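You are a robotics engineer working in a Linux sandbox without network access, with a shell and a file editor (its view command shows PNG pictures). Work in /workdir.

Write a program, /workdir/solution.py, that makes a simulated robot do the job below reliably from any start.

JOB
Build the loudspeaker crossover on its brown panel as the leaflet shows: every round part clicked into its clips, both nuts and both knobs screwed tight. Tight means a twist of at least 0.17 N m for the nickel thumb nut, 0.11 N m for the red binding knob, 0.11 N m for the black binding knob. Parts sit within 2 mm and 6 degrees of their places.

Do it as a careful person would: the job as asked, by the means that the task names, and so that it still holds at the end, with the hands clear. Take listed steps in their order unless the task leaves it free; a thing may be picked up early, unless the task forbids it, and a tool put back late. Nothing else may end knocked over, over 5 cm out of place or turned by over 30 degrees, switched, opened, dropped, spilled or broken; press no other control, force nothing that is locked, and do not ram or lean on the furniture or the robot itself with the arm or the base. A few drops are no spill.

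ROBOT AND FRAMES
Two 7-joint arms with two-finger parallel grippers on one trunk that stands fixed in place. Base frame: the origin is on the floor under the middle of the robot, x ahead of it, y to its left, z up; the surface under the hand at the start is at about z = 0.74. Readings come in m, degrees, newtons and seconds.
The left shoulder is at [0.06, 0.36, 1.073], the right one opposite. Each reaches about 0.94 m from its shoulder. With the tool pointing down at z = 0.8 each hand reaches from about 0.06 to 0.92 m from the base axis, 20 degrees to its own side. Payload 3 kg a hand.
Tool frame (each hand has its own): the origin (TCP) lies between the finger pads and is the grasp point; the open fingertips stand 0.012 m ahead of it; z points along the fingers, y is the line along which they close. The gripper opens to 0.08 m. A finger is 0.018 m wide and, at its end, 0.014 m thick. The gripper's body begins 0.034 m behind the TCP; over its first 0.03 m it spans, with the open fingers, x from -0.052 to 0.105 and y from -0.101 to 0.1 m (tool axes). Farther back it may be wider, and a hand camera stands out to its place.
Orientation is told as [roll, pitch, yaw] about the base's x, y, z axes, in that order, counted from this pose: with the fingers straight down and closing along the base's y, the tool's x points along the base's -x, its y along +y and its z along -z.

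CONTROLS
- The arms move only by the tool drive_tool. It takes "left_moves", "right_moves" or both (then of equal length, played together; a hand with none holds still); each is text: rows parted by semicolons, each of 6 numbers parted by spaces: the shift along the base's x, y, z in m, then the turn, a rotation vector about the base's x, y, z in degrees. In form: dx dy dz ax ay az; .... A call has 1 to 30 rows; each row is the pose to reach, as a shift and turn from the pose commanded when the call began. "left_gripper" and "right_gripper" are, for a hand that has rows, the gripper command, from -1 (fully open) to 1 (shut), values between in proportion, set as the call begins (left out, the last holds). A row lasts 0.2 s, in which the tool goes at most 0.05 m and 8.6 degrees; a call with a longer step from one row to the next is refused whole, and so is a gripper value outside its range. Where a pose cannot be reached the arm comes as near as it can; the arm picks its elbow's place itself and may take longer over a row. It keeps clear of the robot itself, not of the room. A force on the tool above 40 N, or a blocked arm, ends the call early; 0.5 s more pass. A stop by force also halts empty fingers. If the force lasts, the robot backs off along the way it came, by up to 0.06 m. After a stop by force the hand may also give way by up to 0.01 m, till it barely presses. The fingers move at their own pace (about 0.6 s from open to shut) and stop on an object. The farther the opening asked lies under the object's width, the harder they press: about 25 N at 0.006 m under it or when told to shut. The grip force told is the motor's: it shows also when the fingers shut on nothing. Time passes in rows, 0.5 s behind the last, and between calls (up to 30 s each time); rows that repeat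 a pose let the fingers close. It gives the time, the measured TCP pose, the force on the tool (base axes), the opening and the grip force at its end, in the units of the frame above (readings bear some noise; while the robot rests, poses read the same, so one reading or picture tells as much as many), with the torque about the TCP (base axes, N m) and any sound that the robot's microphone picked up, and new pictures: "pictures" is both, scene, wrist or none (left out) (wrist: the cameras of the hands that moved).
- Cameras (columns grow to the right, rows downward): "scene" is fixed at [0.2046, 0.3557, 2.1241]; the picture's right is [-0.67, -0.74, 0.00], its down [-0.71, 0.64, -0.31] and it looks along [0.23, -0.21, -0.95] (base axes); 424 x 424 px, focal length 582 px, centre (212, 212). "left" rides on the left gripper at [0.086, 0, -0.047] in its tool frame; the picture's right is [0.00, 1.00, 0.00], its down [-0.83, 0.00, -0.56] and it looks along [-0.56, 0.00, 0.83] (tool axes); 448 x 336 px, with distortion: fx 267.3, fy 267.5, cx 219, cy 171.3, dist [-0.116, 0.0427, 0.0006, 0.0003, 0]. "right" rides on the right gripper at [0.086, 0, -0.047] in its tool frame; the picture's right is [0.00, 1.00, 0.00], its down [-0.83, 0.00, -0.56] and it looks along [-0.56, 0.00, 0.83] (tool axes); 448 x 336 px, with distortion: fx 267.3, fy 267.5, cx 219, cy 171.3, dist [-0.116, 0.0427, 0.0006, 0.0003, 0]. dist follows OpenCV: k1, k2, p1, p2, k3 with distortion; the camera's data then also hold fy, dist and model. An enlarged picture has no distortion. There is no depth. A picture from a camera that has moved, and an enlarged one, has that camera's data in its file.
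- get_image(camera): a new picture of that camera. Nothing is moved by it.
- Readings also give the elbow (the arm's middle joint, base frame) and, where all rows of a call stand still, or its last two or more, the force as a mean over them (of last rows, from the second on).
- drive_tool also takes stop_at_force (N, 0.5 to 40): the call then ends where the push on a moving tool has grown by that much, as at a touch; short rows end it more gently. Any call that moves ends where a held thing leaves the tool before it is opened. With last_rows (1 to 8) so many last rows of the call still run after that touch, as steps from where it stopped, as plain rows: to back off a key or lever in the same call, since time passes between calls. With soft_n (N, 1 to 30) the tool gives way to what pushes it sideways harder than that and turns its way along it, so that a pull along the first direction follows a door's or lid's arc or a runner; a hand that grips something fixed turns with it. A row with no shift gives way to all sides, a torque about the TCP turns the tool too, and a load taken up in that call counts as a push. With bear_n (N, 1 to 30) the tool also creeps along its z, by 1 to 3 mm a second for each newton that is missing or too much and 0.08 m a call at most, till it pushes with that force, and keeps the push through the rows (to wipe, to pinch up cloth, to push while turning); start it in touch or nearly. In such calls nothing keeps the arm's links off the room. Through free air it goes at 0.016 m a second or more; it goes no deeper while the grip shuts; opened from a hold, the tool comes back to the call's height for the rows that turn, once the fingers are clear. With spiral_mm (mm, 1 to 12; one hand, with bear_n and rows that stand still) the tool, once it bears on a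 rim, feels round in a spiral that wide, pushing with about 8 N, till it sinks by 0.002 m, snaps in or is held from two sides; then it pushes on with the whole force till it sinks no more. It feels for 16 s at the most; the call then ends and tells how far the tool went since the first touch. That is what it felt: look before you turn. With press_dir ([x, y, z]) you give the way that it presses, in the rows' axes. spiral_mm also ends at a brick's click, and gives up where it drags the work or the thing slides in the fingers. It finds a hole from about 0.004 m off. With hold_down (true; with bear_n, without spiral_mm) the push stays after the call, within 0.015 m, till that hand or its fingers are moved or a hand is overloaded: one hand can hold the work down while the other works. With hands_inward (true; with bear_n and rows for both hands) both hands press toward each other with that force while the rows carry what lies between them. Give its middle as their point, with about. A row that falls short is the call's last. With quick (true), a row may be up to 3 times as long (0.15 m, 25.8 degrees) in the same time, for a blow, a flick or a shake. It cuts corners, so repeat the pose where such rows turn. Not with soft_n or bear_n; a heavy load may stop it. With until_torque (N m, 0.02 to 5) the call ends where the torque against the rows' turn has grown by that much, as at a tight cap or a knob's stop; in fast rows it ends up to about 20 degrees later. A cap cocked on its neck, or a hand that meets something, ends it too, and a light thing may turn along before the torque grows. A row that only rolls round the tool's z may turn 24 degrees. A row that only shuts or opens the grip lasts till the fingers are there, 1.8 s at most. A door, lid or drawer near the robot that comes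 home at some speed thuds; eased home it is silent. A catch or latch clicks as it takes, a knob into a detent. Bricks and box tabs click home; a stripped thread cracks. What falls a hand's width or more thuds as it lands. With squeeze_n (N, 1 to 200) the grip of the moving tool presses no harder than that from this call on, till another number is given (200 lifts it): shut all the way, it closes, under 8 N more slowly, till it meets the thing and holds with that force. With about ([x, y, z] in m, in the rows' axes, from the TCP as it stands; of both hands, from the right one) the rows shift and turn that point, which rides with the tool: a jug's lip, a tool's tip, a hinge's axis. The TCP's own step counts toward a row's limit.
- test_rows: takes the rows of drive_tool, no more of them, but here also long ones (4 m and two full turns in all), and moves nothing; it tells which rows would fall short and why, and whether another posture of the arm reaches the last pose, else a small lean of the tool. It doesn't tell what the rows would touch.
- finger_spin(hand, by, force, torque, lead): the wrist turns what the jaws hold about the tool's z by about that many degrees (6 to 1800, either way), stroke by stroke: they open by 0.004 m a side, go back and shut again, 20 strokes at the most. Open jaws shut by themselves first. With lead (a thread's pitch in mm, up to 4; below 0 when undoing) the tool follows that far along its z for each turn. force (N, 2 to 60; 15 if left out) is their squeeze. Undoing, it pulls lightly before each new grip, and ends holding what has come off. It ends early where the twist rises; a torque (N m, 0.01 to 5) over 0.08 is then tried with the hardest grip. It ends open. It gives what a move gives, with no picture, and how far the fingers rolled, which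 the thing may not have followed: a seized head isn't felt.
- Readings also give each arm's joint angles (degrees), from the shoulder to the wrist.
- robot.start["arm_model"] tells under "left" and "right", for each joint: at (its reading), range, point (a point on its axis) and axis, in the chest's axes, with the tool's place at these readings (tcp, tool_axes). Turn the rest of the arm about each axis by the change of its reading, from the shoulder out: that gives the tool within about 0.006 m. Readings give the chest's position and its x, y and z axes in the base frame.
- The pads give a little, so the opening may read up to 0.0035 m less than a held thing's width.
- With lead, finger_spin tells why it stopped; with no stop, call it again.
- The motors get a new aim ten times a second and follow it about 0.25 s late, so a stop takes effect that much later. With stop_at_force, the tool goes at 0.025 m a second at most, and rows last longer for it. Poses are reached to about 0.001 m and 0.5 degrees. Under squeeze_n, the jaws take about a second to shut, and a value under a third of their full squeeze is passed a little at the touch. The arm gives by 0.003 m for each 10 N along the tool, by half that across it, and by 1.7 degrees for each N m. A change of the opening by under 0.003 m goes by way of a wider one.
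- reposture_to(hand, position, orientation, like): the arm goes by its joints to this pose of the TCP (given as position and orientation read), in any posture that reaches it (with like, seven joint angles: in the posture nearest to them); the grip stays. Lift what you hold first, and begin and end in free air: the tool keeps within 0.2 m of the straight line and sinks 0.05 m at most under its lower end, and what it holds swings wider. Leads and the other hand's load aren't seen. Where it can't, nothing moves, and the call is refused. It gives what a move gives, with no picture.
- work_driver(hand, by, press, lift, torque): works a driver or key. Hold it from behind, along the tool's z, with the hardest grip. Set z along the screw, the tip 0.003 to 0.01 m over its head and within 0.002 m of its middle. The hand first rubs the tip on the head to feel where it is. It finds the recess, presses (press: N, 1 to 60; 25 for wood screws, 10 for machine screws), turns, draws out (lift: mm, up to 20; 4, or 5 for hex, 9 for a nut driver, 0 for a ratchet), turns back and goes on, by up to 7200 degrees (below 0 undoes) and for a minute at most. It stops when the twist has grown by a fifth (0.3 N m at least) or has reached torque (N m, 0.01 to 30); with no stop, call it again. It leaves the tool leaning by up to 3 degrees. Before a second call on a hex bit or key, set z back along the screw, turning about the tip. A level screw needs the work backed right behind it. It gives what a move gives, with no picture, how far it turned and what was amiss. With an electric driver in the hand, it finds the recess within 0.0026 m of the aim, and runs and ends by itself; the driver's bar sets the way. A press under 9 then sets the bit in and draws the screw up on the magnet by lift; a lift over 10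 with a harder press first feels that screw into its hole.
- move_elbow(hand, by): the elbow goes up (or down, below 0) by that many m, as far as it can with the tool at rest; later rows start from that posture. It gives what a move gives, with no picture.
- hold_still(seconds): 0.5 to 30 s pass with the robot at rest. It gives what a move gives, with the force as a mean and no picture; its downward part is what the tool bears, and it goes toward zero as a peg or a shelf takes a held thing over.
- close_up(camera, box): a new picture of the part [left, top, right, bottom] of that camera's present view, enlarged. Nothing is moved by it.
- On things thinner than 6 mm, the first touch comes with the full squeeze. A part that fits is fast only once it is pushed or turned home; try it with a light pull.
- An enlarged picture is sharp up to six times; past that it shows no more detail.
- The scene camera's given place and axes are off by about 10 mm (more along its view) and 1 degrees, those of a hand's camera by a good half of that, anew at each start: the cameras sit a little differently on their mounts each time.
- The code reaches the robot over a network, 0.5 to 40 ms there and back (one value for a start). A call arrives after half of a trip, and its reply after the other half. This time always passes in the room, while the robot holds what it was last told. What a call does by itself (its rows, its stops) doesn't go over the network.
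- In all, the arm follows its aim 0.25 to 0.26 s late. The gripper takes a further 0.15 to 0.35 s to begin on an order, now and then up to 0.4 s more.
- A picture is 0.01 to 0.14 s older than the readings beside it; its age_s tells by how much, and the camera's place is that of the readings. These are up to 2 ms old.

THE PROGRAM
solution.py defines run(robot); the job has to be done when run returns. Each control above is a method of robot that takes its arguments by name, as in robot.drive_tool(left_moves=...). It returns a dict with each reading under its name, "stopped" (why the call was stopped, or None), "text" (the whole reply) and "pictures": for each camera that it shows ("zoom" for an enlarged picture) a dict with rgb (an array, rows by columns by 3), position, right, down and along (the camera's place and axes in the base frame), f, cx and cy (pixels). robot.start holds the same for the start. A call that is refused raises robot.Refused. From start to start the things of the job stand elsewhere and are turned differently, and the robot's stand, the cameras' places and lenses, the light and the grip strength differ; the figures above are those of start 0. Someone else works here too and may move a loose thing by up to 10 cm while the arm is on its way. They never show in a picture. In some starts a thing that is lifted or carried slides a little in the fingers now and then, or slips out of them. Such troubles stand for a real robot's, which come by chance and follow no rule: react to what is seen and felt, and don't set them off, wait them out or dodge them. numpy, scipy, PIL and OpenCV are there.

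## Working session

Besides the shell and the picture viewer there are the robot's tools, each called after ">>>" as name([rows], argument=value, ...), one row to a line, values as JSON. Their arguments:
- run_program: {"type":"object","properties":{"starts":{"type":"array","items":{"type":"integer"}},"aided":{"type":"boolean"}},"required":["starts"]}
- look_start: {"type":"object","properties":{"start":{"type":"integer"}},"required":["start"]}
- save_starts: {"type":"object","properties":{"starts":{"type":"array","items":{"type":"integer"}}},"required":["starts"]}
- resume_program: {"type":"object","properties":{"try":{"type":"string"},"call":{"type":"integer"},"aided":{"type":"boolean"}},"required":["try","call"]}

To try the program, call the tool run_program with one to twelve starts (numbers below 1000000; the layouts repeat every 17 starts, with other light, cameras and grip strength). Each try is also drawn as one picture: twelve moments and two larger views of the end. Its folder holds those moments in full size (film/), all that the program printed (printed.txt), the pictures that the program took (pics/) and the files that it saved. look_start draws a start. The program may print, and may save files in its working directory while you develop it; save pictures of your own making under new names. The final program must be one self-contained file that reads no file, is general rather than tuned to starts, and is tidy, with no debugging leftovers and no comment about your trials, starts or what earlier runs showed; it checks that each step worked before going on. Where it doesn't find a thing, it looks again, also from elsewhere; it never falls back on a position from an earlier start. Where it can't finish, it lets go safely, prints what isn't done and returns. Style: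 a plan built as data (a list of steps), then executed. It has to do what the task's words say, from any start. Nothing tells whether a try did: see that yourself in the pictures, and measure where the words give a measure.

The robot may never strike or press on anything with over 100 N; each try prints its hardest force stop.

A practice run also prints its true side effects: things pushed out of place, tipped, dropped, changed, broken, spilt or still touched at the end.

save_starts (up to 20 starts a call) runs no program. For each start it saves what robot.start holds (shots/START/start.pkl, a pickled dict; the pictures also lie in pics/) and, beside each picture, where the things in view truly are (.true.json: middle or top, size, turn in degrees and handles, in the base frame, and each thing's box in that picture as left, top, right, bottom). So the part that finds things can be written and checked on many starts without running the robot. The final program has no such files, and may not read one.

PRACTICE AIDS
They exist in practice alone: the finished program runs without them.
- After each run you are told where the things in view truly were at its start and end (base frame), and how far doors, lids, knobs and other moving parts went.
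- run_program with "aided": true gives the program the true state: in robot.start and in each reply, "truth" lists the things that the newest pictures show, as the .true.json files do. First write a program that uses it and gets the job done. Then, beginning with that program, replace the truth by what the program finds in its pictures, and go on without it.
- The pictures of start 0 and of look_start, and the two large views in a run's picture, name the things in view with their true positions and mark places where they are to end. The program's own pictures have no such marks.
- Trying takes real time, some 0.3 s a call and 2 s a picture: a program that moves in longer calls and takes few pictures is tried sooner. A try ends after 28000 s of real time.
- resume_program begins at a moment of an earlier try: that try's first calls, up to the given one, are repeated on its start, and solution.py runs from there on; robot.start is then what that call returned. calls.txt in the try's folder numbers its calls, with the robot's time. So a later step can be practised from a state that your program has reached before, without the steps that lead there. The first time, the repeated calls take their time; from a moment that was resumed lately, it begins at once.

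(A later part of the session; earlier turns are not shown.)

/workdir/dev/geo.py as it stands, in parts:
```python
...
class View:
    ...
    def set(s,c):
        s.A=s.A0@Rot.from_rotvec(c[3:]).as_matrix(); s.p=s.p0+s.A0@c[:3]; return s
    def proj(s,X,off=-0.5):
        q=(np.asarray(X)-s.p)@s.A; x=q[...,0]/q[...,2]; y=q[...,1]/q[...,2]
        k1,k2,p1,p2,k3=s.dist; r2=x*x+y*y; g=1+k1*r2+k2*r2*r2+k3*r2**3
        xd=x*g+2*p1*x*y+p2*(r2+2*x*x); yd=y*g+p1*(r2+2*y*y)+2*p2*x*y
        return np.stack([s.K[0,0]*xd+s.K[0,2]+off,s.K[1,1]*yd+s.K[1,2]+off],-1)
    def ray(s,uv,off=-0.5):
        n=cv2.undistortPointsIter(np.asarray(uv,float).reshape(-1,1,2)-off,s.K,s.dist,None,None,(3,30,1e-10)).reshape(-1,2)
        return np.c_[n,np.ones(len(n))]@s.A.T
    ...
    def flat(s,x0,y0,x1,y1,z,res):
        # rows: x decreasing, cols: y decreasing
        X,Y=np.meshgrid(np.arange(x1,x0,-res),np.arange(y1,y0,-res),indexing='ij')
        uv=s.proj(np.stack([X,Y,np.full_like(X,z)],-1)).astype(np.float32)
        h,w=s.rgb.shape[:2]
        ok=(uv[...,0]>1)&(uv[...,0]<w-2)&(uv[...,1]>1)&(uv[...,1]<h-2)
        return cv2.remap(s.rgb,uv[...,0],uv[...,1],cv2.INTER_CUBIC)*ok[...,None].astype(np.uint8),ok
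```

View /workdir/v/mosaic.png

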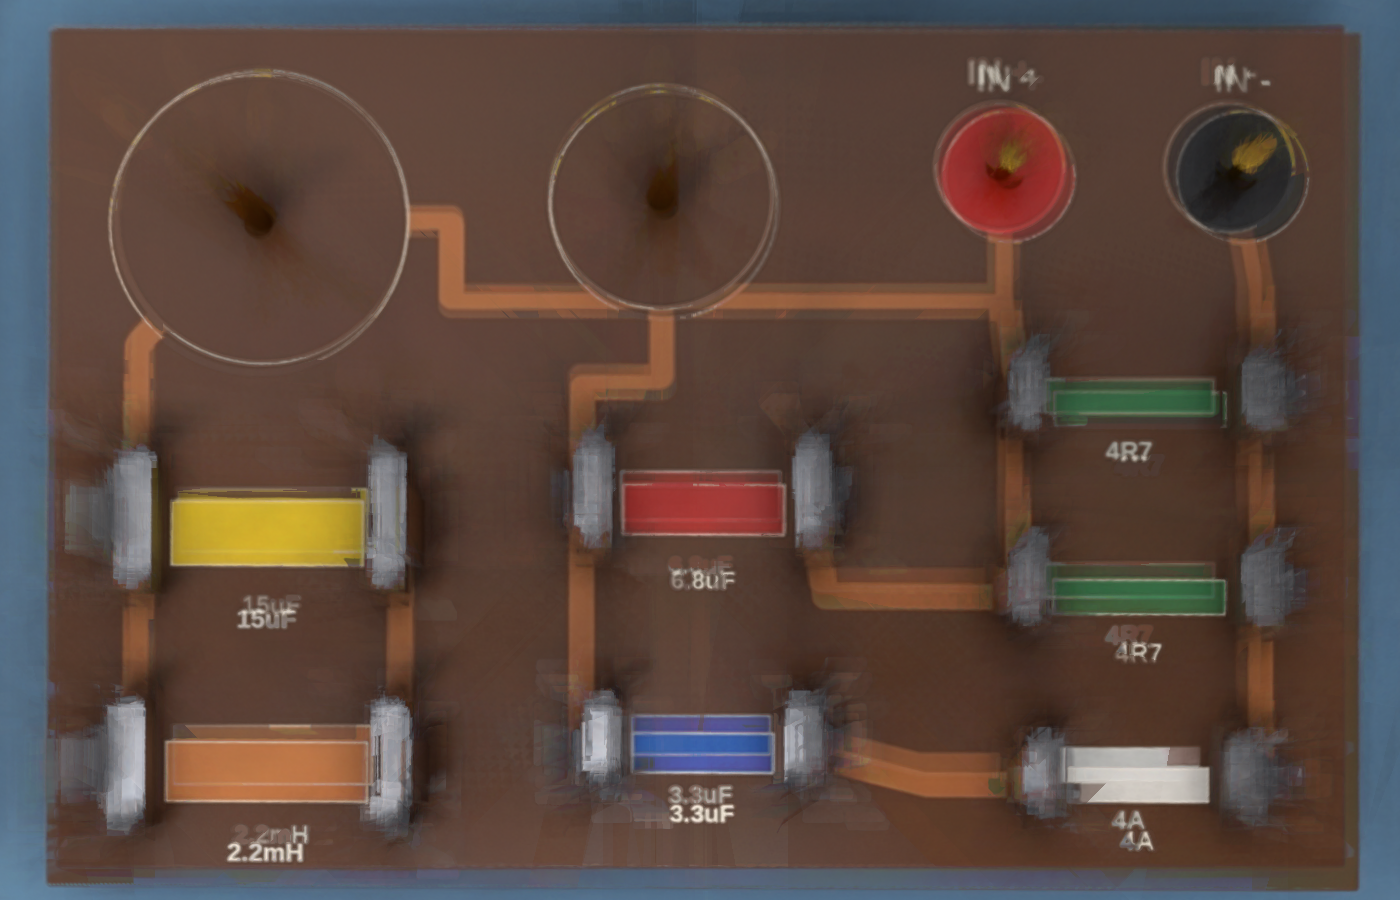

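```bash
cd /workdir; cat > dev/ba.py <<'EOF'
import sys; sys.path.insert(0,'dev')
from geo import *
V=pickle.load(open('runs/003_start3/views.pkl','rb'))
for arm in ('right','left'):
  idx=[i for i in range(len(V)) if i%5 and V[i][0]==arm]
  views=[View(V[i][3]) for i in idx]; grp=[i//5 for i in idx]
  x0,y0,x1,y1=.52,0,.70,.28; res=.0003
  par=np.r_[np.zeros(6),.754,0]
  sift=cv2.SIFT_create(contrastThreshold=.02)
  for it,tol in enumerate([.02,.002]):
    F=[]
    for v in views:
        v.set(par[:6]); im,ok=v.flat(x0,y0,x1,y1,par[6],res)
        k,d=sift.detectAndCompute(cv2.cvtColor(im,cv2.COLOR_RGB2GRAY),cv2.erode(ok.astype(np.uint8),np.ones((15,15))))
        if len(k)<3: F.append(None); continue
        P=np.array([[x1-q.pt[1]*res,y1-q.pt[0]*res,par[6]] for q in k]); F.append((P,v.proj(P),d))
    M=[]
    bf=cv2.BFMatcher()
    for a in range(len(F)):
        for b in range(a):
            if F[a] is None or F[b] is None or grp[a]==grp[b]: continue
            m=[(p.queryIdx,p.trainIdx) for p,q in bf.knnMatch(F[a][2],F[b][2],k=2) if p.distance<.7*q.distance]
            if len(m)<5: continue
            m=np.array(m); d=F[a][0][m[:,0]]-F[b][0][m[:,1]]
            m=m[np.linalg.norm(d,axis=1)<tol]
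            if len(m)>3: M.append((a,b,m))
    rays=[None if f is None else v.ray(f[1])@v.A for v,f in zip(views,F)]
    for mode in ([0] if it==0 else [1,0]):
      def resid(p):
        W=[]
        for v,r in zip(views,rays):
            if r is None: W.append(None); continue
            v.set(p[:6]); d=(r*[1+p[7]*mode,1+p[7]*mode,1])@v.A.T; W.append(v.p+d*((p[6]-v.p[2])/d[:,2])[:,None])
        return np.concatenate([(W[a][m[:,0]]-W[b][m[:,1]])[:,:2].ravel() for a,b,m in M])*1000
      r=least_squares(resid,par,loss='cauchy',f_scale=.1,x_scale=.001); par=r.x
      print(arm,mode,len(r.fun),np.median(np.abs(r.fun)),np.round(par[:3]*1000,2),np.round(np.degrees(par[3:6]),3),par[6:])
  ims=[]
  res=.0002
  for v in views:
    v.set(par[:6]); im,ok=v.flat(x0,y0,x1,y1,par[6],res); ims.append(np.where(ok[...,None],im,np.nan).astype(np.float16))
  out=np.concatenate([np.nanmedian(np.array([m[r:r+50] for m in ims],np.float32),0) for r in range(0,ims[0].shape[0],50)])
  cv2.imwrite(f'v/mosaic_{arm}.png',np.nan_to_num(out)[:,:,::-1].astype(np.uint8))
EOF
time python3 dev/ba.py 2>&1 | grep -v -e Warn -e nanmedian
```

```text
right 0 15972 0.14108946140167777 [ -3.53  -0.98 -20.61] [ 0.261 -0.369 -0.481] [0.75428099 0.        ]
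right 1 15376 0.11902830853105506 [ -3.54  -0.97 -20.57] [ 0.261 -0.367 -0.484] [7.54291472e-01 6.83780879e-04]
right 0 15376 0.11881827408960488 [ -3.54  -0.98 -20.73] [ 0.259 -0.368 -0.479] [7.54288893e-01 6.83780879e-04]
left 0 12836 0.1530032132326803 [-3.39 -1.38  2.5 ] [-0.481 -0.331  0.389] [0.75478797 0.        ]
left 1 11302 0.1320096933496162 [-3.31 -1.51  2.5 ] [-0.488 -0.35   0.45 ] [ 0.75474059 -0.00375812]
left 0 11302 0.13254753369695838 [-3.39 -1.38  2.34] [-0.486 -0.331  0.397] [ 0.75478858 -0.00375812]
real	0m36.094s
user	0m40.669s
sys	0m4.933s
```

View /workdir/v/mosaic_left.png

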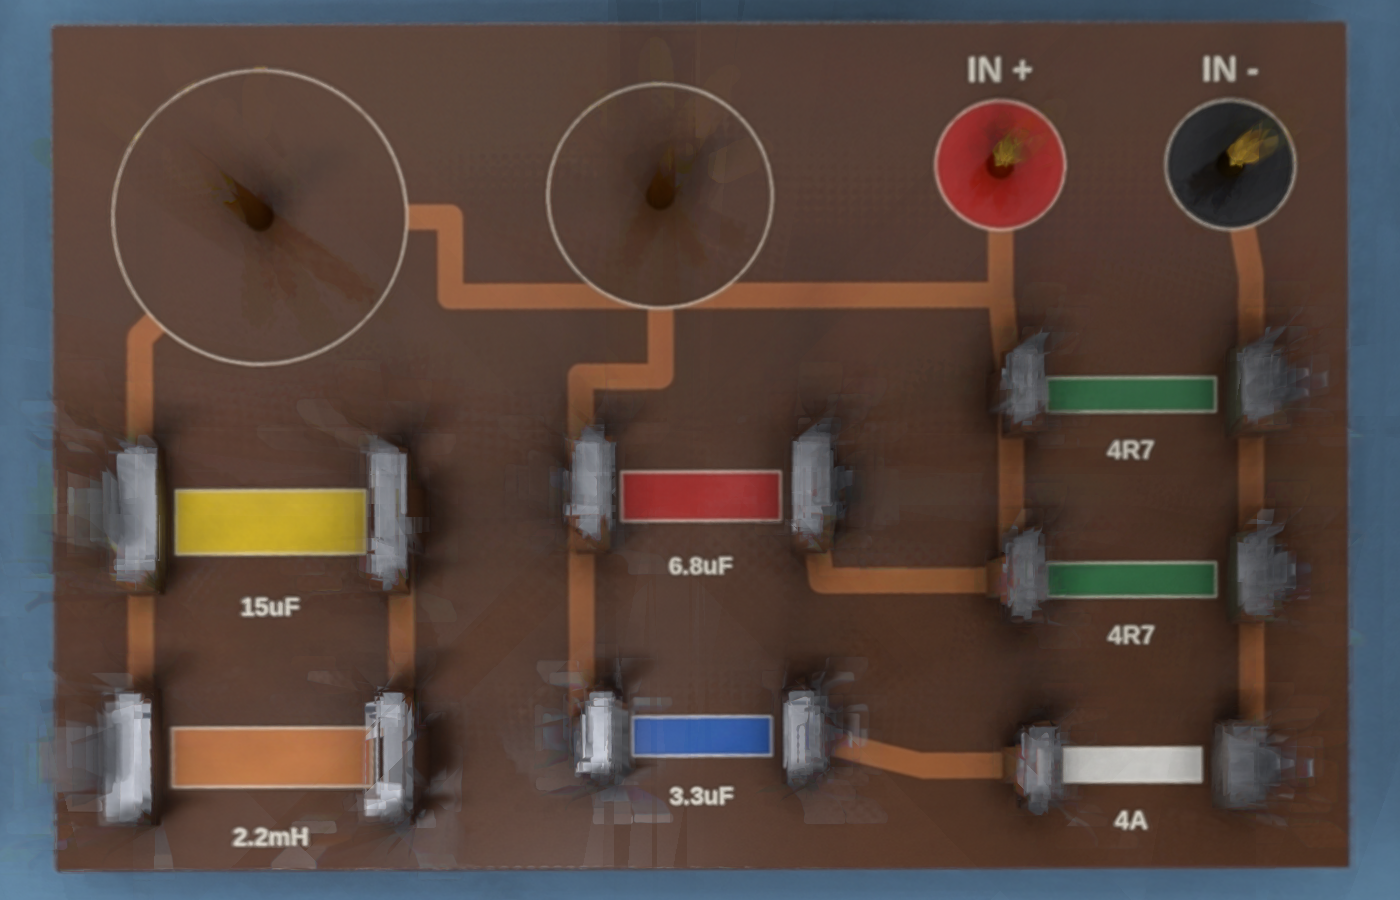

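```bash
cd /workdir; cat > dev/fitpanel.py <<'EOF'
import sys; sys.path.insert(0,'dev')
from geo import *
from scipy.ndimage import map_coordinates, gaussian_filter
np.set_printoptions(suppress=True,linewidth=200,precision=2)
# panel frame: a = ahead (base x), b = left (base y); mm
CIR=[(46,88,29.7),(50,8,22.7),(56,-60,13.1),(56,-106,13.1)]
BAR=[(-15,86,13,38),(-62,86,12,40),(-10,0,10,32),(-58,0,8,28),(10,-86,7,34),(-27,-86,7,34)]
def marks():
    P=[];N=[];I=[]
    for k,(a,b,r) in enumerate(CIR):
        for t in np.linspace(0,2*np.pi,int(r*2),endpoint=False):
            n=np.array([np.cos(t),np.sin(t)]); P.append([a,b]+r*n); N.append(n); I.append(k)
    for k,(a,b,w,l) in enumerate(BAR):
        for s in (-1,1):
            for t in np.linspace(-l/2+2,l/2-2,10): P.append([a+s*w/2,b+t]); N.append([s,0]); I.append(4+k)
            for t in np.linspace(-w/2+1.5,w/2-1.5,4): P.append([a+t,b+s*l/2]); N.append([0,s]); I.append(4+k)
    return np.array(P)/1000,np.array(N,float),np.array(I)
P,N,I=marks()
def world(P,pan):
    c,s=np.cos(pan[3]),np.sin(pan[3]); return np.stack([pan[0]+c*P[...,0]-s*P[...,1],pan[1]+s*P[...,0]+c*P[...,1],pan[2]+0*P[...,0]],-1)
def ridges(v,pan,reach):
    g=gaussian_filter(v.rgb.astype(np.float32).min(2),.7)
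    t=np.arange(-reach-.001,reach+.001,.0001)
    Q=P[:,None]+t[None,:,None]*N[:,None]; uv=v.proj(world(Q,pan)); h,w=g.shape
    ok=((uv>2)&(uv<[w-3,h-3])).all((1,2))
    pr=map_coordinates(g,[uv[...,1],uv[...,0]],order=3)
    k=8; r=np.minimum(pr[:,k:-k]-pr[:,:-2*k],pr[:,k:-k]-pr[:,2*k:])
    j=r.argmax(1); ar=np.arange(len(P)); ok&=(r[ar,j]>12)&(j>1)&(j<r.shape[1]-2)
    sym=2*pr[:,k:-k]-pr[:,k-3:-k-3]-pr[:,k+3:-k+3]
    near=np.abs(np.arange(r.shape[1])[None]-j[:,None])<=3
    j=np.where(near,sym,-1e9).argmax(1).clip(1,r.shape[1]-2)
    a,b,c=sym[ar,j-1],sym[ar,j],sym[ar,j+1]; d=np.clip(.5*(a-c)/(a-2*b+c-1e-9),-1,1)
    tt=t[j+k]+d*.0001
    return np.where(ok)[0],v.proj(world(P+tt[:,None]*N,pan))[ok]
def local(v,rays,pan):
    d=rays@v.A.T; X=v.p+d*((pan[2]-v.p[2])/d[:,2])[:,None]-pan[:3]
    c,s=np.cos(pan[3]),np.sin(pan[3]); return np.c_[c*X[:,0]+s*X[:,1],-s*X[:,0]+c*X[:,1]]
if __name__=='__main__':
  V=pickle.load(open('runs/003_start3/views.pkl','rb'))
  for arm,c in (('right',[-3.54,-.98,-20.7,.26,-.37,-.48]),('left',[-3.39,-1.38,2.34,-.486,-.331,.397])):
    par=np.r_[np.array(c[:3])/1000,np.radians(c[3:]),.61,.14,.754,0]
    idx=[i for i in range(len(V)) if i%5 and V[i][0]==arm]; views=[View(V[i][3]) for i in idx]
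    for reach in (.004,.002,.001,.001):
        O=[]
        for v in views:
            v.set(par[:6]); k,uv=ridges(v,par[6:],reach); O.append((k,v.ray(uv)@v.A) if len(k) else (k,np.zeros((0,3))))
        def resid(p): return np.concatenate([((local(v.set(p[:6]),r,p[6:])-P[k])*N[k]).sum(1) for v,(k,r) in zip(views,O)])*1000
        r=least_squares(resid,par,loss='cauchy',f_scale=.15,x_scale=.001); par=r.x
    print(arm,len(r.fun),np.median(np.abs(r.fun)),par[:3]*1000,np.degrees(par[3:6]),par[6:9]*1000,np.degrees(par[9]))
    K=np.concatenate([k for k,_ in O]); res=r.fun
    for m in range(10):
        s=I[K]==m; n=N[K][s]; A=np.c_[n,np.abs(n) if m>3 else np.ones(len(n))]
        q=least_squares(lambda x:A@x-res[s],np.zeros(A.shape[1]),loss='cauchy',f_scale=.1); print('  mark',m,s.sum(),q.x)
    for g in range(0,len(views),4):
        def rs(d): return np.concatenate([((local(v.set(par[:6]),r,par[6:]+d)-P[k])*N[k]).sum(1) for v,(k,r) in zip(views[g:g+4],O[g:g+4])])*1000
        q=least_squares(rs,np.zeros(4),loss='cauchy',f_scale=.1,x_scale=.001); print('  view',g//4,q.x[:3]*1000,'%.3f'%np.degrees(q.x[3]),'%.3f'%np.median(np.abs(q.fun)))
EOF
time python3 dev/fitpanel.py
```

```text
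right 3098 0.1753414042826517 [ -4.35  -1.04 -17.48] [ 0.3  -0.17 -0.63] [608.37 139.37 754.07] -0.005757071164897864
  mark 0 542 [ 0.14  0.15 -0.27]
  mark 1 444 [ 0.12  0.04 -0.28]
  mark 2 245 [ 0.   -0.07 -0.22]
  mark 3 215 [-0.02 -0.15 -0.19]
  mark 4 259 [ 0.07  0.14 -0.15 -0.04]
  mark 5 234 [-0.09  0.12 -0.12 -0.08]
  mark 6 417 [-0.01 -0.04 -0.12 -0.08]
  mark 7 270 [-0.07 -0.   -0.11 -0.06]
  mark 8 224 [ 0.04 -0.07 -0.14 -0.06]
  mark 9 248 [ 0.01 -0.09 -0.13 -0.08]
  view 0 [ 0.18  0.11 -0.15] -0.003 0.159
  view 1 [-0.15 -0.   -0.21] 0.009 0.133
  view 2 [-0.09  0.15 -0.11] 0.070 0.151
  view 3 [0.06 0.03 0.13] 0.088 0.165
  view 4 [-0.1  -0.04 -0.08] -0.005 0.134
  view 5 [ 0.04 -0.12  0.19] -0.032 0.176
  view 6 [-0.03  0.02 -0.18] 0.005 0.151
  view 7 [ 0.06 -0.17  0.  ] 0.009 0.149
  view 8 [ 0.05 -0.03 -0.07] -0.016 0.160
left 3017 0.1647993751969501 [-3.35 -1.31  2.23] [-0.46 -0.36  0.63] [610.83 139.93 754.56] -0.041620466154130224
  mark 0 517 [ 0.19  0.15 -0.26]
  mark 1 446 [ 0.15 -0.02 -0.27]
  mark 2 241 [ 0.07 -0.16 -0.21]
  mark 3 210 [ 0.03 -0.22 -0.19]
  mark 4 268 [ 0.1   0.12 -0.15 -0.04]
  mark 5 187 [-0.01  0.04 -0.13 -0.14]
  mark 6 400 [ 0.03 -0.05 -0.12 -0.1 ]
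  mark 7 291 [-0.03 -0.01 -0.1  -0.07]
  mark 8 235 [ 0.05 -0.14 -0.13 -0.11]
  mark 9 222 [ 0.01 -0.12 -0.13 -0.12]
  view 0 [ 0.04 -0.15 -0.48] -0.001 0.145
  view 1 [-0.08  0.03  0.03] 0.007 0.121
  view 2 [-0.01  0.09 -0.05] -0.004 0.135
  view 3 [ 0.02 -0.07  0.08] 0.027 0.173
  view 4 [-0.03 -0.04  0.05] -0.003 0.142
  view 5 [-0.02  0.08 -0.12] 0.006 0.152
  view 6 [-0.15  0.03 -0.11] 0.045 0.159
  view 7 [0.03 0.08 0.14] -0.036 0.143
  view 8 [ 0.1  -0.04 -0.11] 0.016 0.133
real	0m5.313s
user	0m6.827s
sys	0m0.152s
```

```bash
cd /workdir; mkdir -p src
cat > src/a_head.py <<'EOF'
import math
from dataclasses import dataclass, field

import cv2
import numpy as np
from scipy.ndimage import gaussian_filter, map_coordinates
from scipy.optimize import least_squares
from scipy.spatial.transform import Rotation

MM = 0.001
UP = np.array([0.0, 0.0, 1.0])
TOOL_DOWN = np.diag([-1.0, 1.0, -1.0])
TABLE_Z = 0.74
PANEL_SIZE = (170, 260, 14)
RINGS = [(46, 88, 29.45), (50, 8, 22.45), (56, -60, 12.9), (56, -106, 12.9)]
BARS = [(-15, 86, 13, 38, (200, 170, 30)), (-62, 86, 12, 40, (190, 115, 65)), (-10, 0, 10, 32, (170, 45, 50)),
        (-58, 0, 8, 28, (45, 80, 180)), (10, -86, 7, 34, (50, 110, 65)), (-27, -86, 7, 34, (50, 110, 65)),
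        (-64, -86, 7, 28, (200, 200, 195))]


class Trouble(Exception):
    """A step did not work."""


def unit(v):
    v = np.asarray(v, float)
    return v / max(np.linalg.norm(v), 1e-12)


def turn(axis, degrees):
    return Rotation.from_rotvec(unit(axis) * degrees, degrees=True).as_matrix()


def attitude(roll=0.0, pitch=0.0, yaw=0.0):
    return Rotation.from_euler('xyz', [roll, pitch, yaw], degrees=True).as_matrix() @ TOOL_DOWN


def angle_between(a, b):
    return math.degrees(math.acos(np.clip(unit(a) @ unit(b), -1, 1)))


class View:
    """A picture with its camera; mount is the shift and turn of the camera from its told place."""

    def __init__(self, picture, mount=np.zeros(6)):
        self.rgb = picture['rgb']
        u, _, vt = np.linalg.svd(np.c_[picture['right'], picture['down'], picture['along']])
        self.told_axes, self.told_place = u @ vt, np.array(picture['position'], float)
        self.focal = np.array([picture['f'], picture.get('fy', picture['f'])])
        self.centre = np.array([picture['cx'], picture['cy']]) - 0.5
        self.dist = np.array(picture.get('dist', np.zeros(5)), float)
        self.size = np.array(self.rgb.shape[1::-1])
        self.remount(mount)

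    def remount(self, mount):
        self.axes = self.told_axes @ Rotation.from_rotvec(mount[3:]).as_matrix()
        self.place = self.told_place + self.told_axes @ mount[:3]
        return self

    def pixel(self, points):
        q = (np.asarray(points) - self.place) @ self.axes
        depth = np.maximum(q[..., 2], 1e-4)
        x, y = q[..., 0] / depth, q[..., 1] / depth
        if self.dist.any():
            k1, k2, p1, p2, k3 = self.dist
            r2 = np.minimum(x * x + y * y, 2.0)
            gain = 1 + r2 * (k1 + r2 * (k2 + r2 * k3))
            x, y = (x * gain + 2 * p1 * x * y + p2 * (r2 + 2 * x * x),
                    y * gain + p1 * (r2 + 2 * y * y) + 2 * p2 * x * y)
        return np.stack([x, y], -1) * self.focal + self.centre

    def sight(self, pixels):
        """Lines of sight in the camera's own axes."""
        flat = (np.asarray(pixels, float).reshape(-1, 2) - self.centre) / self.focal
        if self.dist.any() and len(flat):
            flat = cv2.undistortPointsIter(flat[:, None], np.eye(3), self.dist, None, None, (3, 30, 1e-10))[:, 0]
        return np.c_[flat, np.ones(len(flat))]

    def on_plane(self, sight, z):
        rays = sight @ self.axes.T
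        return self.place + rays * ((z - self.place[2]) / rays[:, 2])[:, None]

    def shows(self, pixels, margin=2):
        return ((pixels >= margin) & (pixels <= self.size - 1 - margin)).all(-1)

    def top_view(self, corner, shape, step, z):
        """The plane at height z as a map: rows run along x and columns along y from the corner."""
        x, y = np.meshgrid(corner[0] + step * np.arange(shape[0]), corner[1] + step * np.arange(shape[1]),
                           indexing='ij')
        pixels = self.pixel(np.stack([x, y, np.full_like(x, z)], -1)).astype(np.float32)
        image = cv2.remap(self.rgb, pixels[..., 0], pixels[..., 1], cv2.INTER_LINEAR)
        return image, self.shows(pixels)


def log_colour(rgb):
    """Brightness and two colour differences, on which a colour cast acts as a plain offset."""
    r, g, b = np.moveaxis(np.log(np.asarray(rgb, np.float32) + 8), -1, 0)
    return np.stack([(r + g + b) / 3, r - g, b - g], -1)


# ---------------------------------------------------------------- the panel

def panel_to_base(panel, points):
    """Points [ahead, left, up] in mm from the middle of the panel's face; panel is [x, y, z, yaw]."""
    return panel[:3] + (np.asarray(points, float) * MM) @ turn(UP, math.degrees(panel[3])).T


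def base_to_panel(panel, points):
    return (np.asarray(points) - panel[:3]) @ turn(UP, math.degrees(panel[3])) / MM


def printed_lines():
    """Points on the white outlines of the panel's print, and their normals."""
    points, normals = [], []
    for a, b, radius in RINGS:
        for t in np.linspace(0, 2 * np.pi, int(2 * radius), endpoint=False):
            points.append([a + radius * math.cos(t), b + radius * math.sin(t), 0])
            normals.append([math.cos(t), math.sin(t), 0])
    for a, b, width, length, _ in BARS[:-1]:
        for side in (-1, 1):
            for t in np.linspace(2 - length / 2, length / 2 - 2, 10):
                points.append([a + side * (width / 2 - 0.13), b + t, 0])
                normals.append([side, 0, 0])
            for t in np.linspace(1.5 - width / 2, width / 2 - 1.5, 4):
                points.append([a + t, b + side * (length / 2 - 0.1), 0])
                normals.append([0, side, 0])
    return np.array(points), np.array(normals, float)


LINE_POINTS, LINE_NORMALS = printed_lines()


def panel_sketch():
    """The panel from above at 1 mm a pixel, with some of the table round it."""
    sketch = np.full((321, 321, 3), (80, 115, 145), np.uint8)

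    def box(a, b, width, length, colour):
        cv2.rectangle(sketch, (round(160 + b - length / 2), round(160 + a - width / 2)),
                      (round(160 + b + length / 2), round(160 + a + width / 2)), colour, -1)

    box(0, 0, *PANEL_SIZE[:2], (92, 64, 55))
    for a, b, width, length, colour in BARS:
        box(a, b, width, length, colour)
        for side in (-1, 1):
            box(a, b + side * (length / 2 + 6), 2.2 * width, 8, (125, 128, 138))
    for (a, b, radius), colour in zip(RINGS[2:], [(170, 45, 50), (42, 45, 52)]):
        cv2.circle(sketch, (160 + b, 160 + a), round(radius), colour, -1)
    return sketch


def spot_panel(view):
    """Rough place of the panel in one picture: (match, [x, y, z, yaw], apparent scale)."""
    z = TABLE_Z + PANEL_SIZE[2] * MM
    sketch = cv2.GaussianBlur(panel_sketch(), (0, 0), 1)

    def best_match(corner, shape, step, yaws, scales):
        image, seen = view.top_view(corner, shape, step, z)
        image[~seen] = (80, 115, 145)
        image = cv2.GaussianBlur(log_colour(image) * np.float32([0.4, 1, 1]), (0, 0), 1)
        best = (-1.0,)
        for yaw in yaws:
            c, s = abs(math.cos(math.radians(yaw))), abs(math.sin(math.radians(yaw)))
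            half = np.ceil(np.array([135 * c + 90 * s, 90 * c + 135 * s]) * MM / step).astype(int)
            for scale in scales:
                warp = cv2.getRotationMatrix2D((160, 160), yaw, scale * MM / step)
                warp[:, 2] += half - 160
                model = cv2.warpAffine(sketch, warp, tuple(2 * half + 1), borderMode=cv2.BORDER_REPLICATE)
                model = cv2.GaussianBlur(log_colour(model) * np.float32([0.4, 1, 1]), (0, 0), 1)
                _, score, _, at = cv2.minMaxLoc(cv2.matchTemplate(image, model, cv2.TM_CCOEFF_NORMED))
                if score > best[0]:
                    best = (score, np.add(corner, (at + half)[::-1] * step), yaw, scale)
        return best

    _, middle, yaw, _ = best_match((0.15, -0.7), (220, 350), 4 * MM, np.arange(-180, 180, 5.0), [1.0])
    score, middle, yaw, scale = best_match(middle - 0.19, (254, 254), 1.5 * MM, yaw + np.arange(-4, 4.1, 1),
                                           np.arange(0.88, 1.13, 0.02))
    return score, np.r_[middle, z, math.radians(yaw)], scale


def find_lines(view, panel, reach):
    """Which points of the printed outlines the view shows within reach (mm), and their lines of sight."""
    light = gaussian_filter(view.rgb.min(2).astype(np.float32), 0.7)
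    offsets = np.arange(-reach - 1, reach + 1, 0.1)
    pixels = view.pixel(panel_to_base(panel, LINE_POINTS[:, None] + offsets[:, None] * LINE_NORMALS[:, None]))
    profile = map_coordinates(light, [pixels[..., 1], pixels[..., 0]], order=3)
    inner = profile[:, 8:-8]
    ridge = np.minimum(inner - profile[:, :-16], inner - profile[:, 16:])
    rows, peak = np.arange(len(ridge)), ridge.argmax(1)
    good = view.shows(pixels).all(1) & (ridge[rows, peak] > 10) & (peak > 1) & (peak < ridge.shape[1] - 2)
    crest = 2 * inner - profile[:, 5:-11] - profile[:, 11:-5]
    near = np.abs(np.arange(ridge.shape[1]) - peak[:, None]) <= 3
    peak = np.where(near, crest, -1e9).argmax(1).clip(1, ridge.shape[1] - 2)
    a, b, c = (crest[rows, peak + k] for k in (-1, 0, 1))
    offset = offsets[peak + 8] + 0.1 * np.clip(0.5 * (a - c) / (a - 2 * b + c - 1e-9), -1, 1)
    found = view.pixel(panel_to_base(panel, LINE_POINTS + offset[:, None] * LINE_NORMALS))
    return np.flatnonzero(good), view.sight(found[good])


def line_misses(view, panel, lines):
    which, sight = lines
    points = base_to_panel(panel, view.on_plane(sight, panel[2]))
    return ((points - LINE_POINTS[which]) * LINE_NORMALS[which]).sum(1)


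def fit_panel(views, panel, mount, reaches, mount_slack, height_slack):
    """Fits the panel's place and the camera's mount to the print; returns both, and the misses in mm."""
    start = np.r_[panel, mount]
    slack = np.r_[0.02, 0.02, height_slack, 0.1, np.multiply(mount_slack, [0.006, 0.006, 0.015, 0.01, 0.01, 0.01])]
    state = start
    for reach in reaches:
        lines = [find_lines(view.remount(state[4:]), state[:4], reach) for view in views]

        def misses(steps):
            x = start + steps * slack
            return np.concatenate([line_misses(view.remount(x[4:]), x[:4], found)
                                   for view, found in zip(views, lines)] + [0.1 * steps])

        fit = least_squares(misses, (state - start) / slack, loss='cauchy', f_scale=0.15 * reach, max_nfev=25)
        state = start + fit.x * slack
    for view in views:
        view.remount(state[4:])
    return state[:4], state[4:], np.abs(fit.fun[:-10])
EOF
cat > src/b_arm.py <<'EOF'


# ---------------------------------------------------------------- the arms

class Arm:
    """One arm with its gripper and camera. Places are as this arm reads them."""

    def __init__(self, robot, side):
        self.robot, self.side = robot, side
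        self.outward = 1 if side == 'left' else -1
        self.mount = np.zeros(6)
        self.panel = None
        self.read(robot.start)
        self.lens = robot.start['pictures'][side]
        view = View(self.lens)
        self.lens_place = self.axes.T @ (view.place - self.place)
        self.lens_axes = self.axes.T @ view.axes

    def read(self, reply):
        self.reply = reply
        self.place = np.array(reply[self.side + '_position'], float)
        self.axes = attitude(*reply[self.side + '_orientation'])
        self.force = np.array(reply[self.side + '_wrist_force'], float)
        self.torque = np.array(reply[self.side + '_torque'], float)
        self.width = reply[self.side + '_grip_width']
        self.joints = np.array(reply[self.side + '_joint angles'], float)
        return reply

    def drive(self, rows, opening=None, **options):
        options[self.side + '_moves'] = '; '.join(' '.join('%.5f' % v for v in row) for row in rows)
        if opening is not None:
            options[self.side + '_gripper'] = float(np.clip(1 - opening / 0.04, -1, 1))
        return self.read(self.robot.drive_tool(**options))

    def shift(self, by, spin=(0, 0, 0), pace=0.04, rest=0, **options):
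        """A straight move; pace is the length of a row, rest the number of rows that stand still at the end."""
        whole = np.r_[by, spin].astype(float)
        count = max(1, math.ceil(np.linalg.norm(by) / pace), math.ceil(np.linalg.norm(spin) / 8))
        step = whole / count
        while count + rest > 30:
            some = min(30, count - 1)
            reply = self.drive([step * (i + 1) for i in range(some)], **options)
            if reply['stopped']:
                return reply
            count -= some
        return self.drive([step * min(i + 1, count) for i in range(count + rest)], **options)

    def move(self, place, axes=None, **options):
        spin = np.zeros(3) if axes is None else Rotation.from_matrix(axes @ self.axes.T).as_rotvec(degrees=True)
        return self.shift(np.asarray(place) - self.place, spin, **options)

    def camera_at(self, place, axes):
        """The hand's camera, without a picture, as it stands at that pose of the tool."""
        right, down, along = (axes @ self.lens_axes).T
        return View(dict(self.lens, position=place + axes @ self.lens_place, right=right, down=down, along=along),
                    self.mount)

    def facing(self, target, distance, axes, low=-0.1):
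        """Where the tool goes for its camera to see the target from that distance; low shifts it in the picture."""
        return np.asarray(target) - distance * (axes @ self.lens_axes @ unit([0, low, 1])) - axes @ self.lens_place

    def picture(self):
        return View(self.robot.get_image(camera=self.side)['pictures'][self.side], self.mount)

    def zoom(self, box):
        return View(self.robot.close_up(camera=self.side, box=[int(v) for v in box])['pictures']['zoom'], self.mount)

    def zoom_on(self, target, radius):
        """An enlarged picture of what lies within radius of the target."""
        camera = self.camera_at(self.place, self.axes)
        half = np.clip(camera.focal[0] * radius / np.linalg.norm(target - camera.place), 28, 166) * np.array([4 / 3, 1])
        middle = np.clip(camera.pixel(target), half, camera.size - half)
        return self.zoom(np.r_[np.ceil(middle - half), np.floor(middle + half)])

    def tiles(self):
        """The camera's view above the fingers as four enlarged pictures."""
        return [self.zoom([left, top, left + 200, top + 140]) for top in (0, 120) for left in (30, 218)]


def calibrate(arm, rough):
    """Looks at the panel from several sides, to learn how the camera sits and where this arm has the panel."""
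    views = []
    for roll, pitch, yaw in [(0, 0, 0), (12, -8, 0), (-12, -8, 0), (0, 0, 60), (0, 0, -60)]:
        axes = attitude(roll, pitch, yaw)
        arm.move(arm.facing(rough[:3], 0.25, axes), axes, rest=1)
        if not views:
            whole = arm.picture()
            score, panel, scale = spot_panel(whole)
            nearer = (whole.place - panel[:3]) * (1 - 1 / scale)
            arm.mount = np.r_[whole.told_axes.T @ nearer, 0, 0, 0] * -1
        views += arm.tiles()
        reaches = (4, 2, 1) if len(views) == 4 else (6, 3, 1.5, 1)
        panel, arm.mount, misses = fit_panel(views, panel, arm.mount, reaches, 1, 0.003)
        print(arm.side, score, scale, panel, arm.mount, len(misses), np.mean(misses < 0.3))
    arm.panel = panel
EOF
cat > dev/build.sh <<'EOF'
#!/bin/bash
cd /workdir; cat src/[a-y]_*.py "$@" > solution.py; python3 -m py_compile solution.py && wc -l solution.py
EOF
chmod +x dev/build.sh
cat > dev/x1.py <<'EOF'

import pickle
np.set_printoptions(suppress=True,linewidth=200,precision=4)
def run(robot):
    L,R=Arm(robot,'left'),Arm(robot,'right')
    T={}
    truth=robot.start['truth']
    R.move([0.45,-0.35,1.05],attitude())
    L.move([0.48,0.1,1.05],attitude())
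    s,rough,sc=spot_panel(L.picture()); print(s,rough,sc)
    calibrate(L,rough)
    out={}
    P=L.panel
    # side views of clips and posts
    for name,pt,rad,(r,p,y) in [('clipY',[-15,111,12],.025,(0,-35,-90)),('clipG',[10,-63,8],.02,(0,-35,-90)),('clipW',[-64,-86,8],.03,(0,-35,0)),('clipO',[-62,86,12],.035,(0,-35,0)),
        ('postL',[46,88,20],.028,(0,-25,-90)),('postS',[50,8,20],.028,(0,-25,-60)),('postR',[56,-60,10],.02,(0,-25,-30))]:
        t=panel_to_base(P,pt); ax=attitude(r,p,y); pl=L.facing(t,.24,ax,-.15); print(name,pl); L.move(pl,ax,rest=1); out[name]=L.zoom_on(t,rad)
    L.move([.5,.2,.95],attitude())
    out['open']=L.picture()
    L.shift([0,0,0],opening=.02,rest=5); out['f20']=L.picture(); out['f20z']=L.zoom([130,200,310,335])
    L.shift([0,0,0],opening=.0,rest=5); out['f0z']=L.zoom([130,200,310,335])
    L.shift([0,0,0],opening=.08,rest=5)
    # small moves
    for d in [.01,.0003,.0003,.0003,.0003,-.0003,-.0003,-.0003,-.0003,-.0003,-.0003,-.002,.002]:
        p0=L.place; L.shift([d,d,0]); print(d,(L.place-p0)*1000,L.reply['left_orientation'])
    L.move([.45,.5,1.05],attitude())
    calibrate(R,rough)
    for i,t in enumerate(truth):
        c=np.array(t['centre'])
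        if any(k in t['name'] for k in ('nut','knob','collar','disc','air')) and c[1]<0.03:
            ax=attitude(0,-25,0); R.move(R.facing(c,.22,ax,-.15),ax,rest=1); out[t['name']+str(i)]=R.zoom_on(c,t['size'][0]*.6+.006)
    pickle.dump({k:v.__dict__ for k,v in out.items()},open('views.pkl','wb'))
EOF
dev/build.sh dev/x1.py
```

```text
349 solution.py
```

>>> run_program(starts=[12,2], aided=true)

```text
start 12: the program ran to its end; ended at 92 s after 107 calls; force stops 0; side effects: none; picture: runs/004_start12/film.png
truly, at the start (base frame, m): large air coil middle [0.768, 0.053, 0.753], turned -73.0 degrees; clamp disc middle [0.657, -0.063, 0.762], turned -90.0 degrees; small air coil middle [0.772, -0.218, 0.75], turned -70.0 degrees; clamp disc middle [0.657, -0.151, 0.762], turned -90.0 degrees; red post collar middle [0.384, 0.013, 0.744], turned 4.0 degrees; black post collar middle [0.797, -0.099, 0.744], turned -21.0 degrees; green power resistor middle [0.477, 0.472, 0.747], turned -113.0 degrees; blue film capacitor middle [0.701, 0.304, 0.76], turned -137.0 degrees; white speaker fuse middle [0.828, 0.455, 0.747], turned 85.0 degrees; yellow film capacitor middle [0.801, 0.425, 0.753], turned 76.0 degrees; red tweeter capacitor middle [0.789, 0.285, 0.75], turned 0.0 degrees; green power resistor middle [0.458, 0.31, 0.747], turned 5.0 degrees; iron-cored coil middle [0.483, 0.373, 0.752], turned 140.0 degrees; nickel thumb nut middle [0.559, -0.202, 0.747], turned -174.0 degrees; nickel thumb nut middle [0.622, -0.227, 0.747], turned 16.0 degrees; red binding knob middle [0.471, -0.061, 0.749], turned 10.0 degrees
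truly, at the end (base frame, m): large air coil middle [0.768, 0.053, 0.753], turned -73.0 degrees; clamp disc middle [0.657, -0.063, 0.762], turned -90.0 degrees; small air coil middle [0.772, -0.218, 0.75], turned -70.0 degrees; clamp disc middle [0.657, -0.151, 0.762], turned -90.0 degrees; red post collar middle [0.384, 0.013, 0.744], turned 4.0 degrees; black post collar middle [0.797, -0.099, 0.744], turned -21.0 degrees; green power resistor middle [0.477, 0.472, 0.747], turned -113.0 degrees; blue film capacitor middle [0.701, 0.304, 0.76], turned -137.0 degrees; white speaker fuse middle [0.828, 0.455, 0.747], turned 85.0 degrees; yellow film capacitor middle [0.801, 0.425, 0.753], turned 76.0 degrees; red tweeter capacitor middle [0.789, 0.285, 0.75], turned 0.0 degrees; green power resistor middle [0.458, 0.31, 0.747], turned 5.0 degrees; iron-cored coil middle [0.483, 0.373, 0.752], turned 140.0 degrees; nickel thumb nut middle [0.559, -0.202, 0.747], turned -174.0 degrees; nickel thumb nut middle [0.622, -0.227, 0.747], turned 16.0 degrees; red binding knob middle [0.471, -0.061, 0.749], turned 10.0 degrees
0.8427082896232605 [0.605  0.135  0.754  0.0175] 0.9800000000000001
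left 0.812777578830719 1.0 [0.6075 0.1388 0.7542 0.0014] [-0.0002 -0.0004  0.0002 -0.0043  0.0095  0.0051] 378 1.0
left 0.812777578830719 1.0 [ 0.6093  0.1432  0.7561 -0.0001] [ 0.0045  0.0022 -0.0003 -0.0041  0.0081  0.0064] 753 0.9946879150066401
left 0.812777578830719 1.0 [0.6102 0.1417 0.7555 0.0034] [ 0.0024  0.0026  0.0006 -0.0046  0.0105  0.0033] 1087 0.9705611775528978
left 0.812777578830719 1.0 [0.6111 0.1409 0.7558 0.0108] [ 0.0002  0.0036  0.001  -0.0037  0.0161 -0.0025] 1446 0.9681881051175657
left 0.812777578830719 1.0 [0.6112 0.1407 0.7556 0.0107] [ 0.      0.0037  0.0011 -0.0032  0.0164 -0.0022] 1795 0.9571030640668524
clipY [0.5944 0.364  0.8945]
clipG [0.6212 0.1903 0.8905]
clipW [0.4357 0.0534 0.8905]
clipO [0.4359 0.2254 0.8945]
postL [0.6556 0.3179 0.9201]
postS [0.6162 0.2257 0.9201]
postR [0.5907 0.1251 0.9101]
0.01 [ 9.5  9.8 -0.7] [0.0, 0.0, 0.0]
0.0003 [ 0.1 -0.3  0. ] [0.0, -0.1, 0.0]
0.0003 [ 1.2  0.7 -1. ] [0.0, -0.1, 0.0]
0.0003 [0.  0.1 0.1] [0.0, -0.1, 0.0]
0.0003 [1.4 0.9 0.9] [0.0, -0.1, 0.0]
-0.0003 [0.  0.  0.1] [0.0, -0.1, 0.0]
-0.0003 [-0.4 -1.1 -0.1] [0.0, -0.1, 0.0]
-0.0003 [ 0.   0.1 -0.1] [0.0, -0.1, 0.0]
-0.0003 [ 0.  -0.1 -1. ] [0.0, -0.1, 0.0]
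-0.0003 [0.  0.  0.1] [0.0, -0.1, 0.0]
-0.0003 [-0.9  0.   0.2] [0.0, -0.1, 0.0]
-0.002 [-2.1 -2.1  0. ] [0.0, -0.1, 0.1]
0.002 [ 1.4  1.7 -0.1] [0.0, -0.1, 0.0]
right 0.8420167565345764 0.9800000000000001 [ 0.613   0.1366  0.754  -0.0075] [ 0.      0.0004 -0.0052 -0.0018 -0.002  -0.0013] 334 1.0
right 0.8420167565345764 0.9800000000000001 [ 0.6161  0.14    0.7566 -0.0061] [ 0.0035  0.0053 -0.0054  0.0015 -0.0024 -0.003 ] 648 0.7901234567901234
right 0.8420167565345764 0.9800000000000001 [ 0.6128  0.1409  0.7549 -0.0053] [ 0.0035  0.0013 -0.0058 -0.0001 -0.0001 -0.0039] 933 0.7652733118971061
right 0.8420167565345764 0.9800000000000001 [ 0.6089  0.1397  0.7536 -0.0038] [ 0.0022 -0.0031 -0.0069 -0.0014  0.0009 -0.0048] 1292 0.7956656346749226
right 0.8420167565345764 0.9800000000000001 [ 0.609   0.1395  0.7533 -0.002 ] [ 0.0017 -0.0033 -0.0068 -0.0017  0.0025 -0.0059] 1615 0.8253869969040247

start 2: the program ran to its end; ended at 86 s after 107 calls; force stops 0; side effects: none; picture: runs/004_start2/film.png
truly, at the start (base frame, m): large air coil middle [0.69, -0.191, 0.765], turned -90.0 degrees; clamp disc middle [0.62, -0.191, 0.762], turned -90.0 degrees; small air coil middle [0.737, -0.075, 0.75], turned -125.0 degrees; clamp disc middle [0.621, -0.279, 0.762], turned -90.0 degrees; red post collar middle [0.572, -0.265, 0.756], turned -169.0 degrees; black post collar middle [0.385, 0.082, 0.744], turned 24.0 degrees; green power resistor middle [0.484, 0.295, 0.759], turned 143.0 degrees; blue film capacitor middle [0.724, 0.181, 0.748], turned -105.0 degrees; white speaker fuse middle [0.663, 0.411, 0.747], turned 40.0 degrees; yellow film capacitor middle [0.433, 0.211, 0.753], turned 117.0 degrees; red tweeter capacitor middle [0.593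, 0.399, 0.75], turned -76.0 degrees; green power resistor middle [0.448, 0.398, 0.747], turned -78.0 degrees; iron-cored coil middle [0.733, 0.063, 0.752], turned -143.0 degrees; nickel thumb nut middle [0.445, -0.113, 0.747], turned -88.0 degrees; nickel thumb nut middle [0.694, -0.249, 0.759], turned -98.0 degrees; red binding knob middle [0.748, -0.319, 0.749], turned 78.0 degrees
truly, at the end (base frame, m): large air coil middle [0.69, -0.191, 0.765], turned -90.0 degrees; small air coil middle [0.737, -0.075, 0.75], turned -125.0 degrees; clamp disc middle [0.621, -0.279, 0.762], turned -90.0 degrees; red post collar middle [0.572, -0.265, 0.756], turned -169.0 degrees; black post collar middle [0.385, 0.082, 0.744], turned 24.0 degrees; green power resistor middle [0.484, 0.295, 0.759], turned 143.0 degrees; blue film capacitor middle [0.724, 0.181, 0.748], turned -105.0 degrees; white speaker fuse middle [0.663, 0.411, 0.747], turned 40.0 degrees; yellow film capacitor middle [0.433, 0.211, 0.753], turned 117.0 degrees; red tweeter capacitor middle [0.593, 0.399, 0.75], turned -76.0 degrees; green power resistor middle [0.448, 0.398, 0.747], turned -78.0 degrees; iron-cored coil middle [0.733, 0.063, 0.752], turned -143.0 degrees; nickel thumb nut middle [0.445, -0.113, 0.747], turned -88.0 degrees; nickel thumb nut middle [0.694, -0.249, 0.759], turned -98.0 degrees; red binding knob middle [0.748, -0.319, 0.749], turned 78.0 degrees; black binding knob middle [0.476, -0.278, 0.749], turned -37.0 degrees
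0.8323531746864319 [ 0.5585  0.043   0.754  -0.0175] 1.0
left 0.7793826460838318 1.02 [ 0.5617  0.042   0.7541 -0.0024] [ 0.0003 -0.001   0.0072 -0.006  -0.0062 -0.0037] 377 0.9946949602122016
left 0.7793826460838318 1.02 [0.5587 0.0417 0.7549 0.0034] [-0.0008 -0.0032  0.0049 -0.0069 -0.0025 -0.0084] 760 0.9723684210526315
left 0.7793826460838318 1.02 [0.5623 0.0395 0.7554 0.0026] [-0.0029  0.      0.0065 -0.0069 -0.0031 -0.0078] 1130 0.9716814159292035
left 0.7793826460838318 1.02 [0.5609 0.0398 0.755  0.003 ] [-0.0027 -0.0013  0.006  -0.0068 -0.0029 -0.0081] 1487 0.9583053127101546
left 0.7793826460838318 1.02 [0.5609 0.0398 0.755  0.0039] [-0.0027 -0.0013  0.0059 -0.0065 -0.0025 -0.0087] 1841 0.9679521998913634
clipY [0.5455 0.2631 0.8943]
clipG [0.5712 0.0892 0.8903]
clipW [ 0.3848 -0.0464  0.8903]
clipO [0.3861 0.1256 0.8943]
postL [0.6066 0.2166 0.9199]
postS [0.5666 0.1247 0.9199]
postR [0.5404 0.0243 0.9099]
0.01 [10.8 10.8 -0.5] [-0.1, -0.1, 0.0]
0.0003 [ 1.2  1.2 -0.3] [-0.1, -0.1, 0.0]
0.0003 [0.5 1.  0.1] [-0.1, -0.1, 0.0]
0.0003 [ 0.  -0.1  0. ] [-0.1, -0.1, 0.0]
0.0003 [0.9 0.9 0. ] [-0.1, -0.1, 0.0]
-0.0003 [0.1 0.  0. ] [-0.1, -0.1, 0.0]
-0.0003 [0.  0.1 0. ] [-0.1, -0.1, 0.0]
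-0.0003 [ 0.  -0.1  0. ] [-0.1, -0.1, 0.0]
-0.0003 [-0.5 -1.1  0. ] [-0.1, -0.1, 0.0]
-0.0003 [0.  0.1 0. ] [-0.1, -0.1, 0.0]
-0.0003 [0. 0. 0.] [-0.1, -0.1, 0.0]
-0.002 [-2.5 -1.7 -0.1] [-0.1, -0.1, 0.0]
0.002 [1.9 0.5 0.3] [-0.1, -0.1, 0.0]
right 0.7517045736312866 1.02 [0.557  0.0328 0.7544 0.0029] [-0.0003 -0.0014  0.0099 -0.0105  0.0006  0.0007] 374 0.9893048128342246
right 0.7517045736312866 1.02 [0.5627 0.0369 0.7543 0.004 ] [ 0.0034  0.0035  0.0129 -0.0097  0.0025 -0.0002] 754 0.9827586206896551
right 0.7517045736312866 1.02 [0.5586 0.0396 0.7541 0.0044] [ 0.0062 -0.0002  0.0109 -0.0104  0.0023 -0.0007] 1117 0.982094897045658
right 0.7517045736312866 1.02 [0.5585 0.0401 0.7541 0.0028] [ 0.0068 -0.0002  0.0109 -0.0101  0.0014  0.0006] 1473 0.9701289884589274
right 0.7517045736312866 1.02 [0.5585 0.0401 0.7541 0.0031] [ 0.0068 -0.0003  0.0108 -0.0105  0.0016  0.0003] 1810 0.9756906077348066
```

```bash
cd /workdir; cat > dev/sheet.py <<'EOF'
import cv2, numpy as np
def sheet(items,path,cols=4,size=(448,336)):
    ims=[]
    for name,rgb in items:
        h,w=rgb.shape[:2]; s=min(size[0]/w,size[1]/h)
        im=np.zeros((size[1],size[0],3),np.uint8); r=cv2.resize(np.ascontiguousarray(rgb[:,:,::-1]),(int(w*s),int(h*s)),interpolation=cv2.INTER_AREA if s<1 else cv2.INTER_CUBIC); im[:r.shape[0],:r.shape[1]]=r
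        cv2.putText(im,str(name),(3,13),0,.45,(0,0,0),3); cv2.putText(im,str(name),(3,13),0,.45,(0,255,255),1); ims.append(im)
    while len(ims)%cols: ims.append(np.zeros_like(ims[0]))
    cv2.imwrite(path,np.vstack([np.hstack(ims[i:i+cols]) for i in range(0,len(ims),cols)]))
EOF
python3 -c "
import sys,pickle; sys.path.insert(0,'dev')
from sheet import *
A=pickle.load(open('runs/004_start12/views.pkl','rb')); B=pickle.load(open('runs/004_start2/views.pkl','rb'))
print(list(A),list(B))
it=[(k,v['rgb']) for k,v in A.items() if k not in ('open','f20','clamp disc3')]+[(k,v['rgb']) for k,v in B.items() if any(s in k for s in ('knob','nut14','large','red post'))]
sheet(it,'v/a.png',4,(400,300))
"
```

```text
['clipY', 'clipG', 'clipW', 'clipO', 'postL', 'postS', 'postR', 'open', 'f20', 'f20z', 'f0z', 'clamp disc1', 'small air coil2', 'clamp disc3', 'red post collar4', 'black post collar5', 'nickel thumb nut13', 'nickel thumb nut14', 'red binding knob15'] ['clipY', 'clipG', 'clipW', 'clipO', 'postL', 'postS', 'postR', 'open', 'f20', 'f20z', 'f0z', 'large air coil0', 'clamp disc1', 'small air coil2', 'clamp disc3', 'red post collar4', 'nickel thumb nut13', 'nickel thumb nut14', 'red binding knob15']
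```

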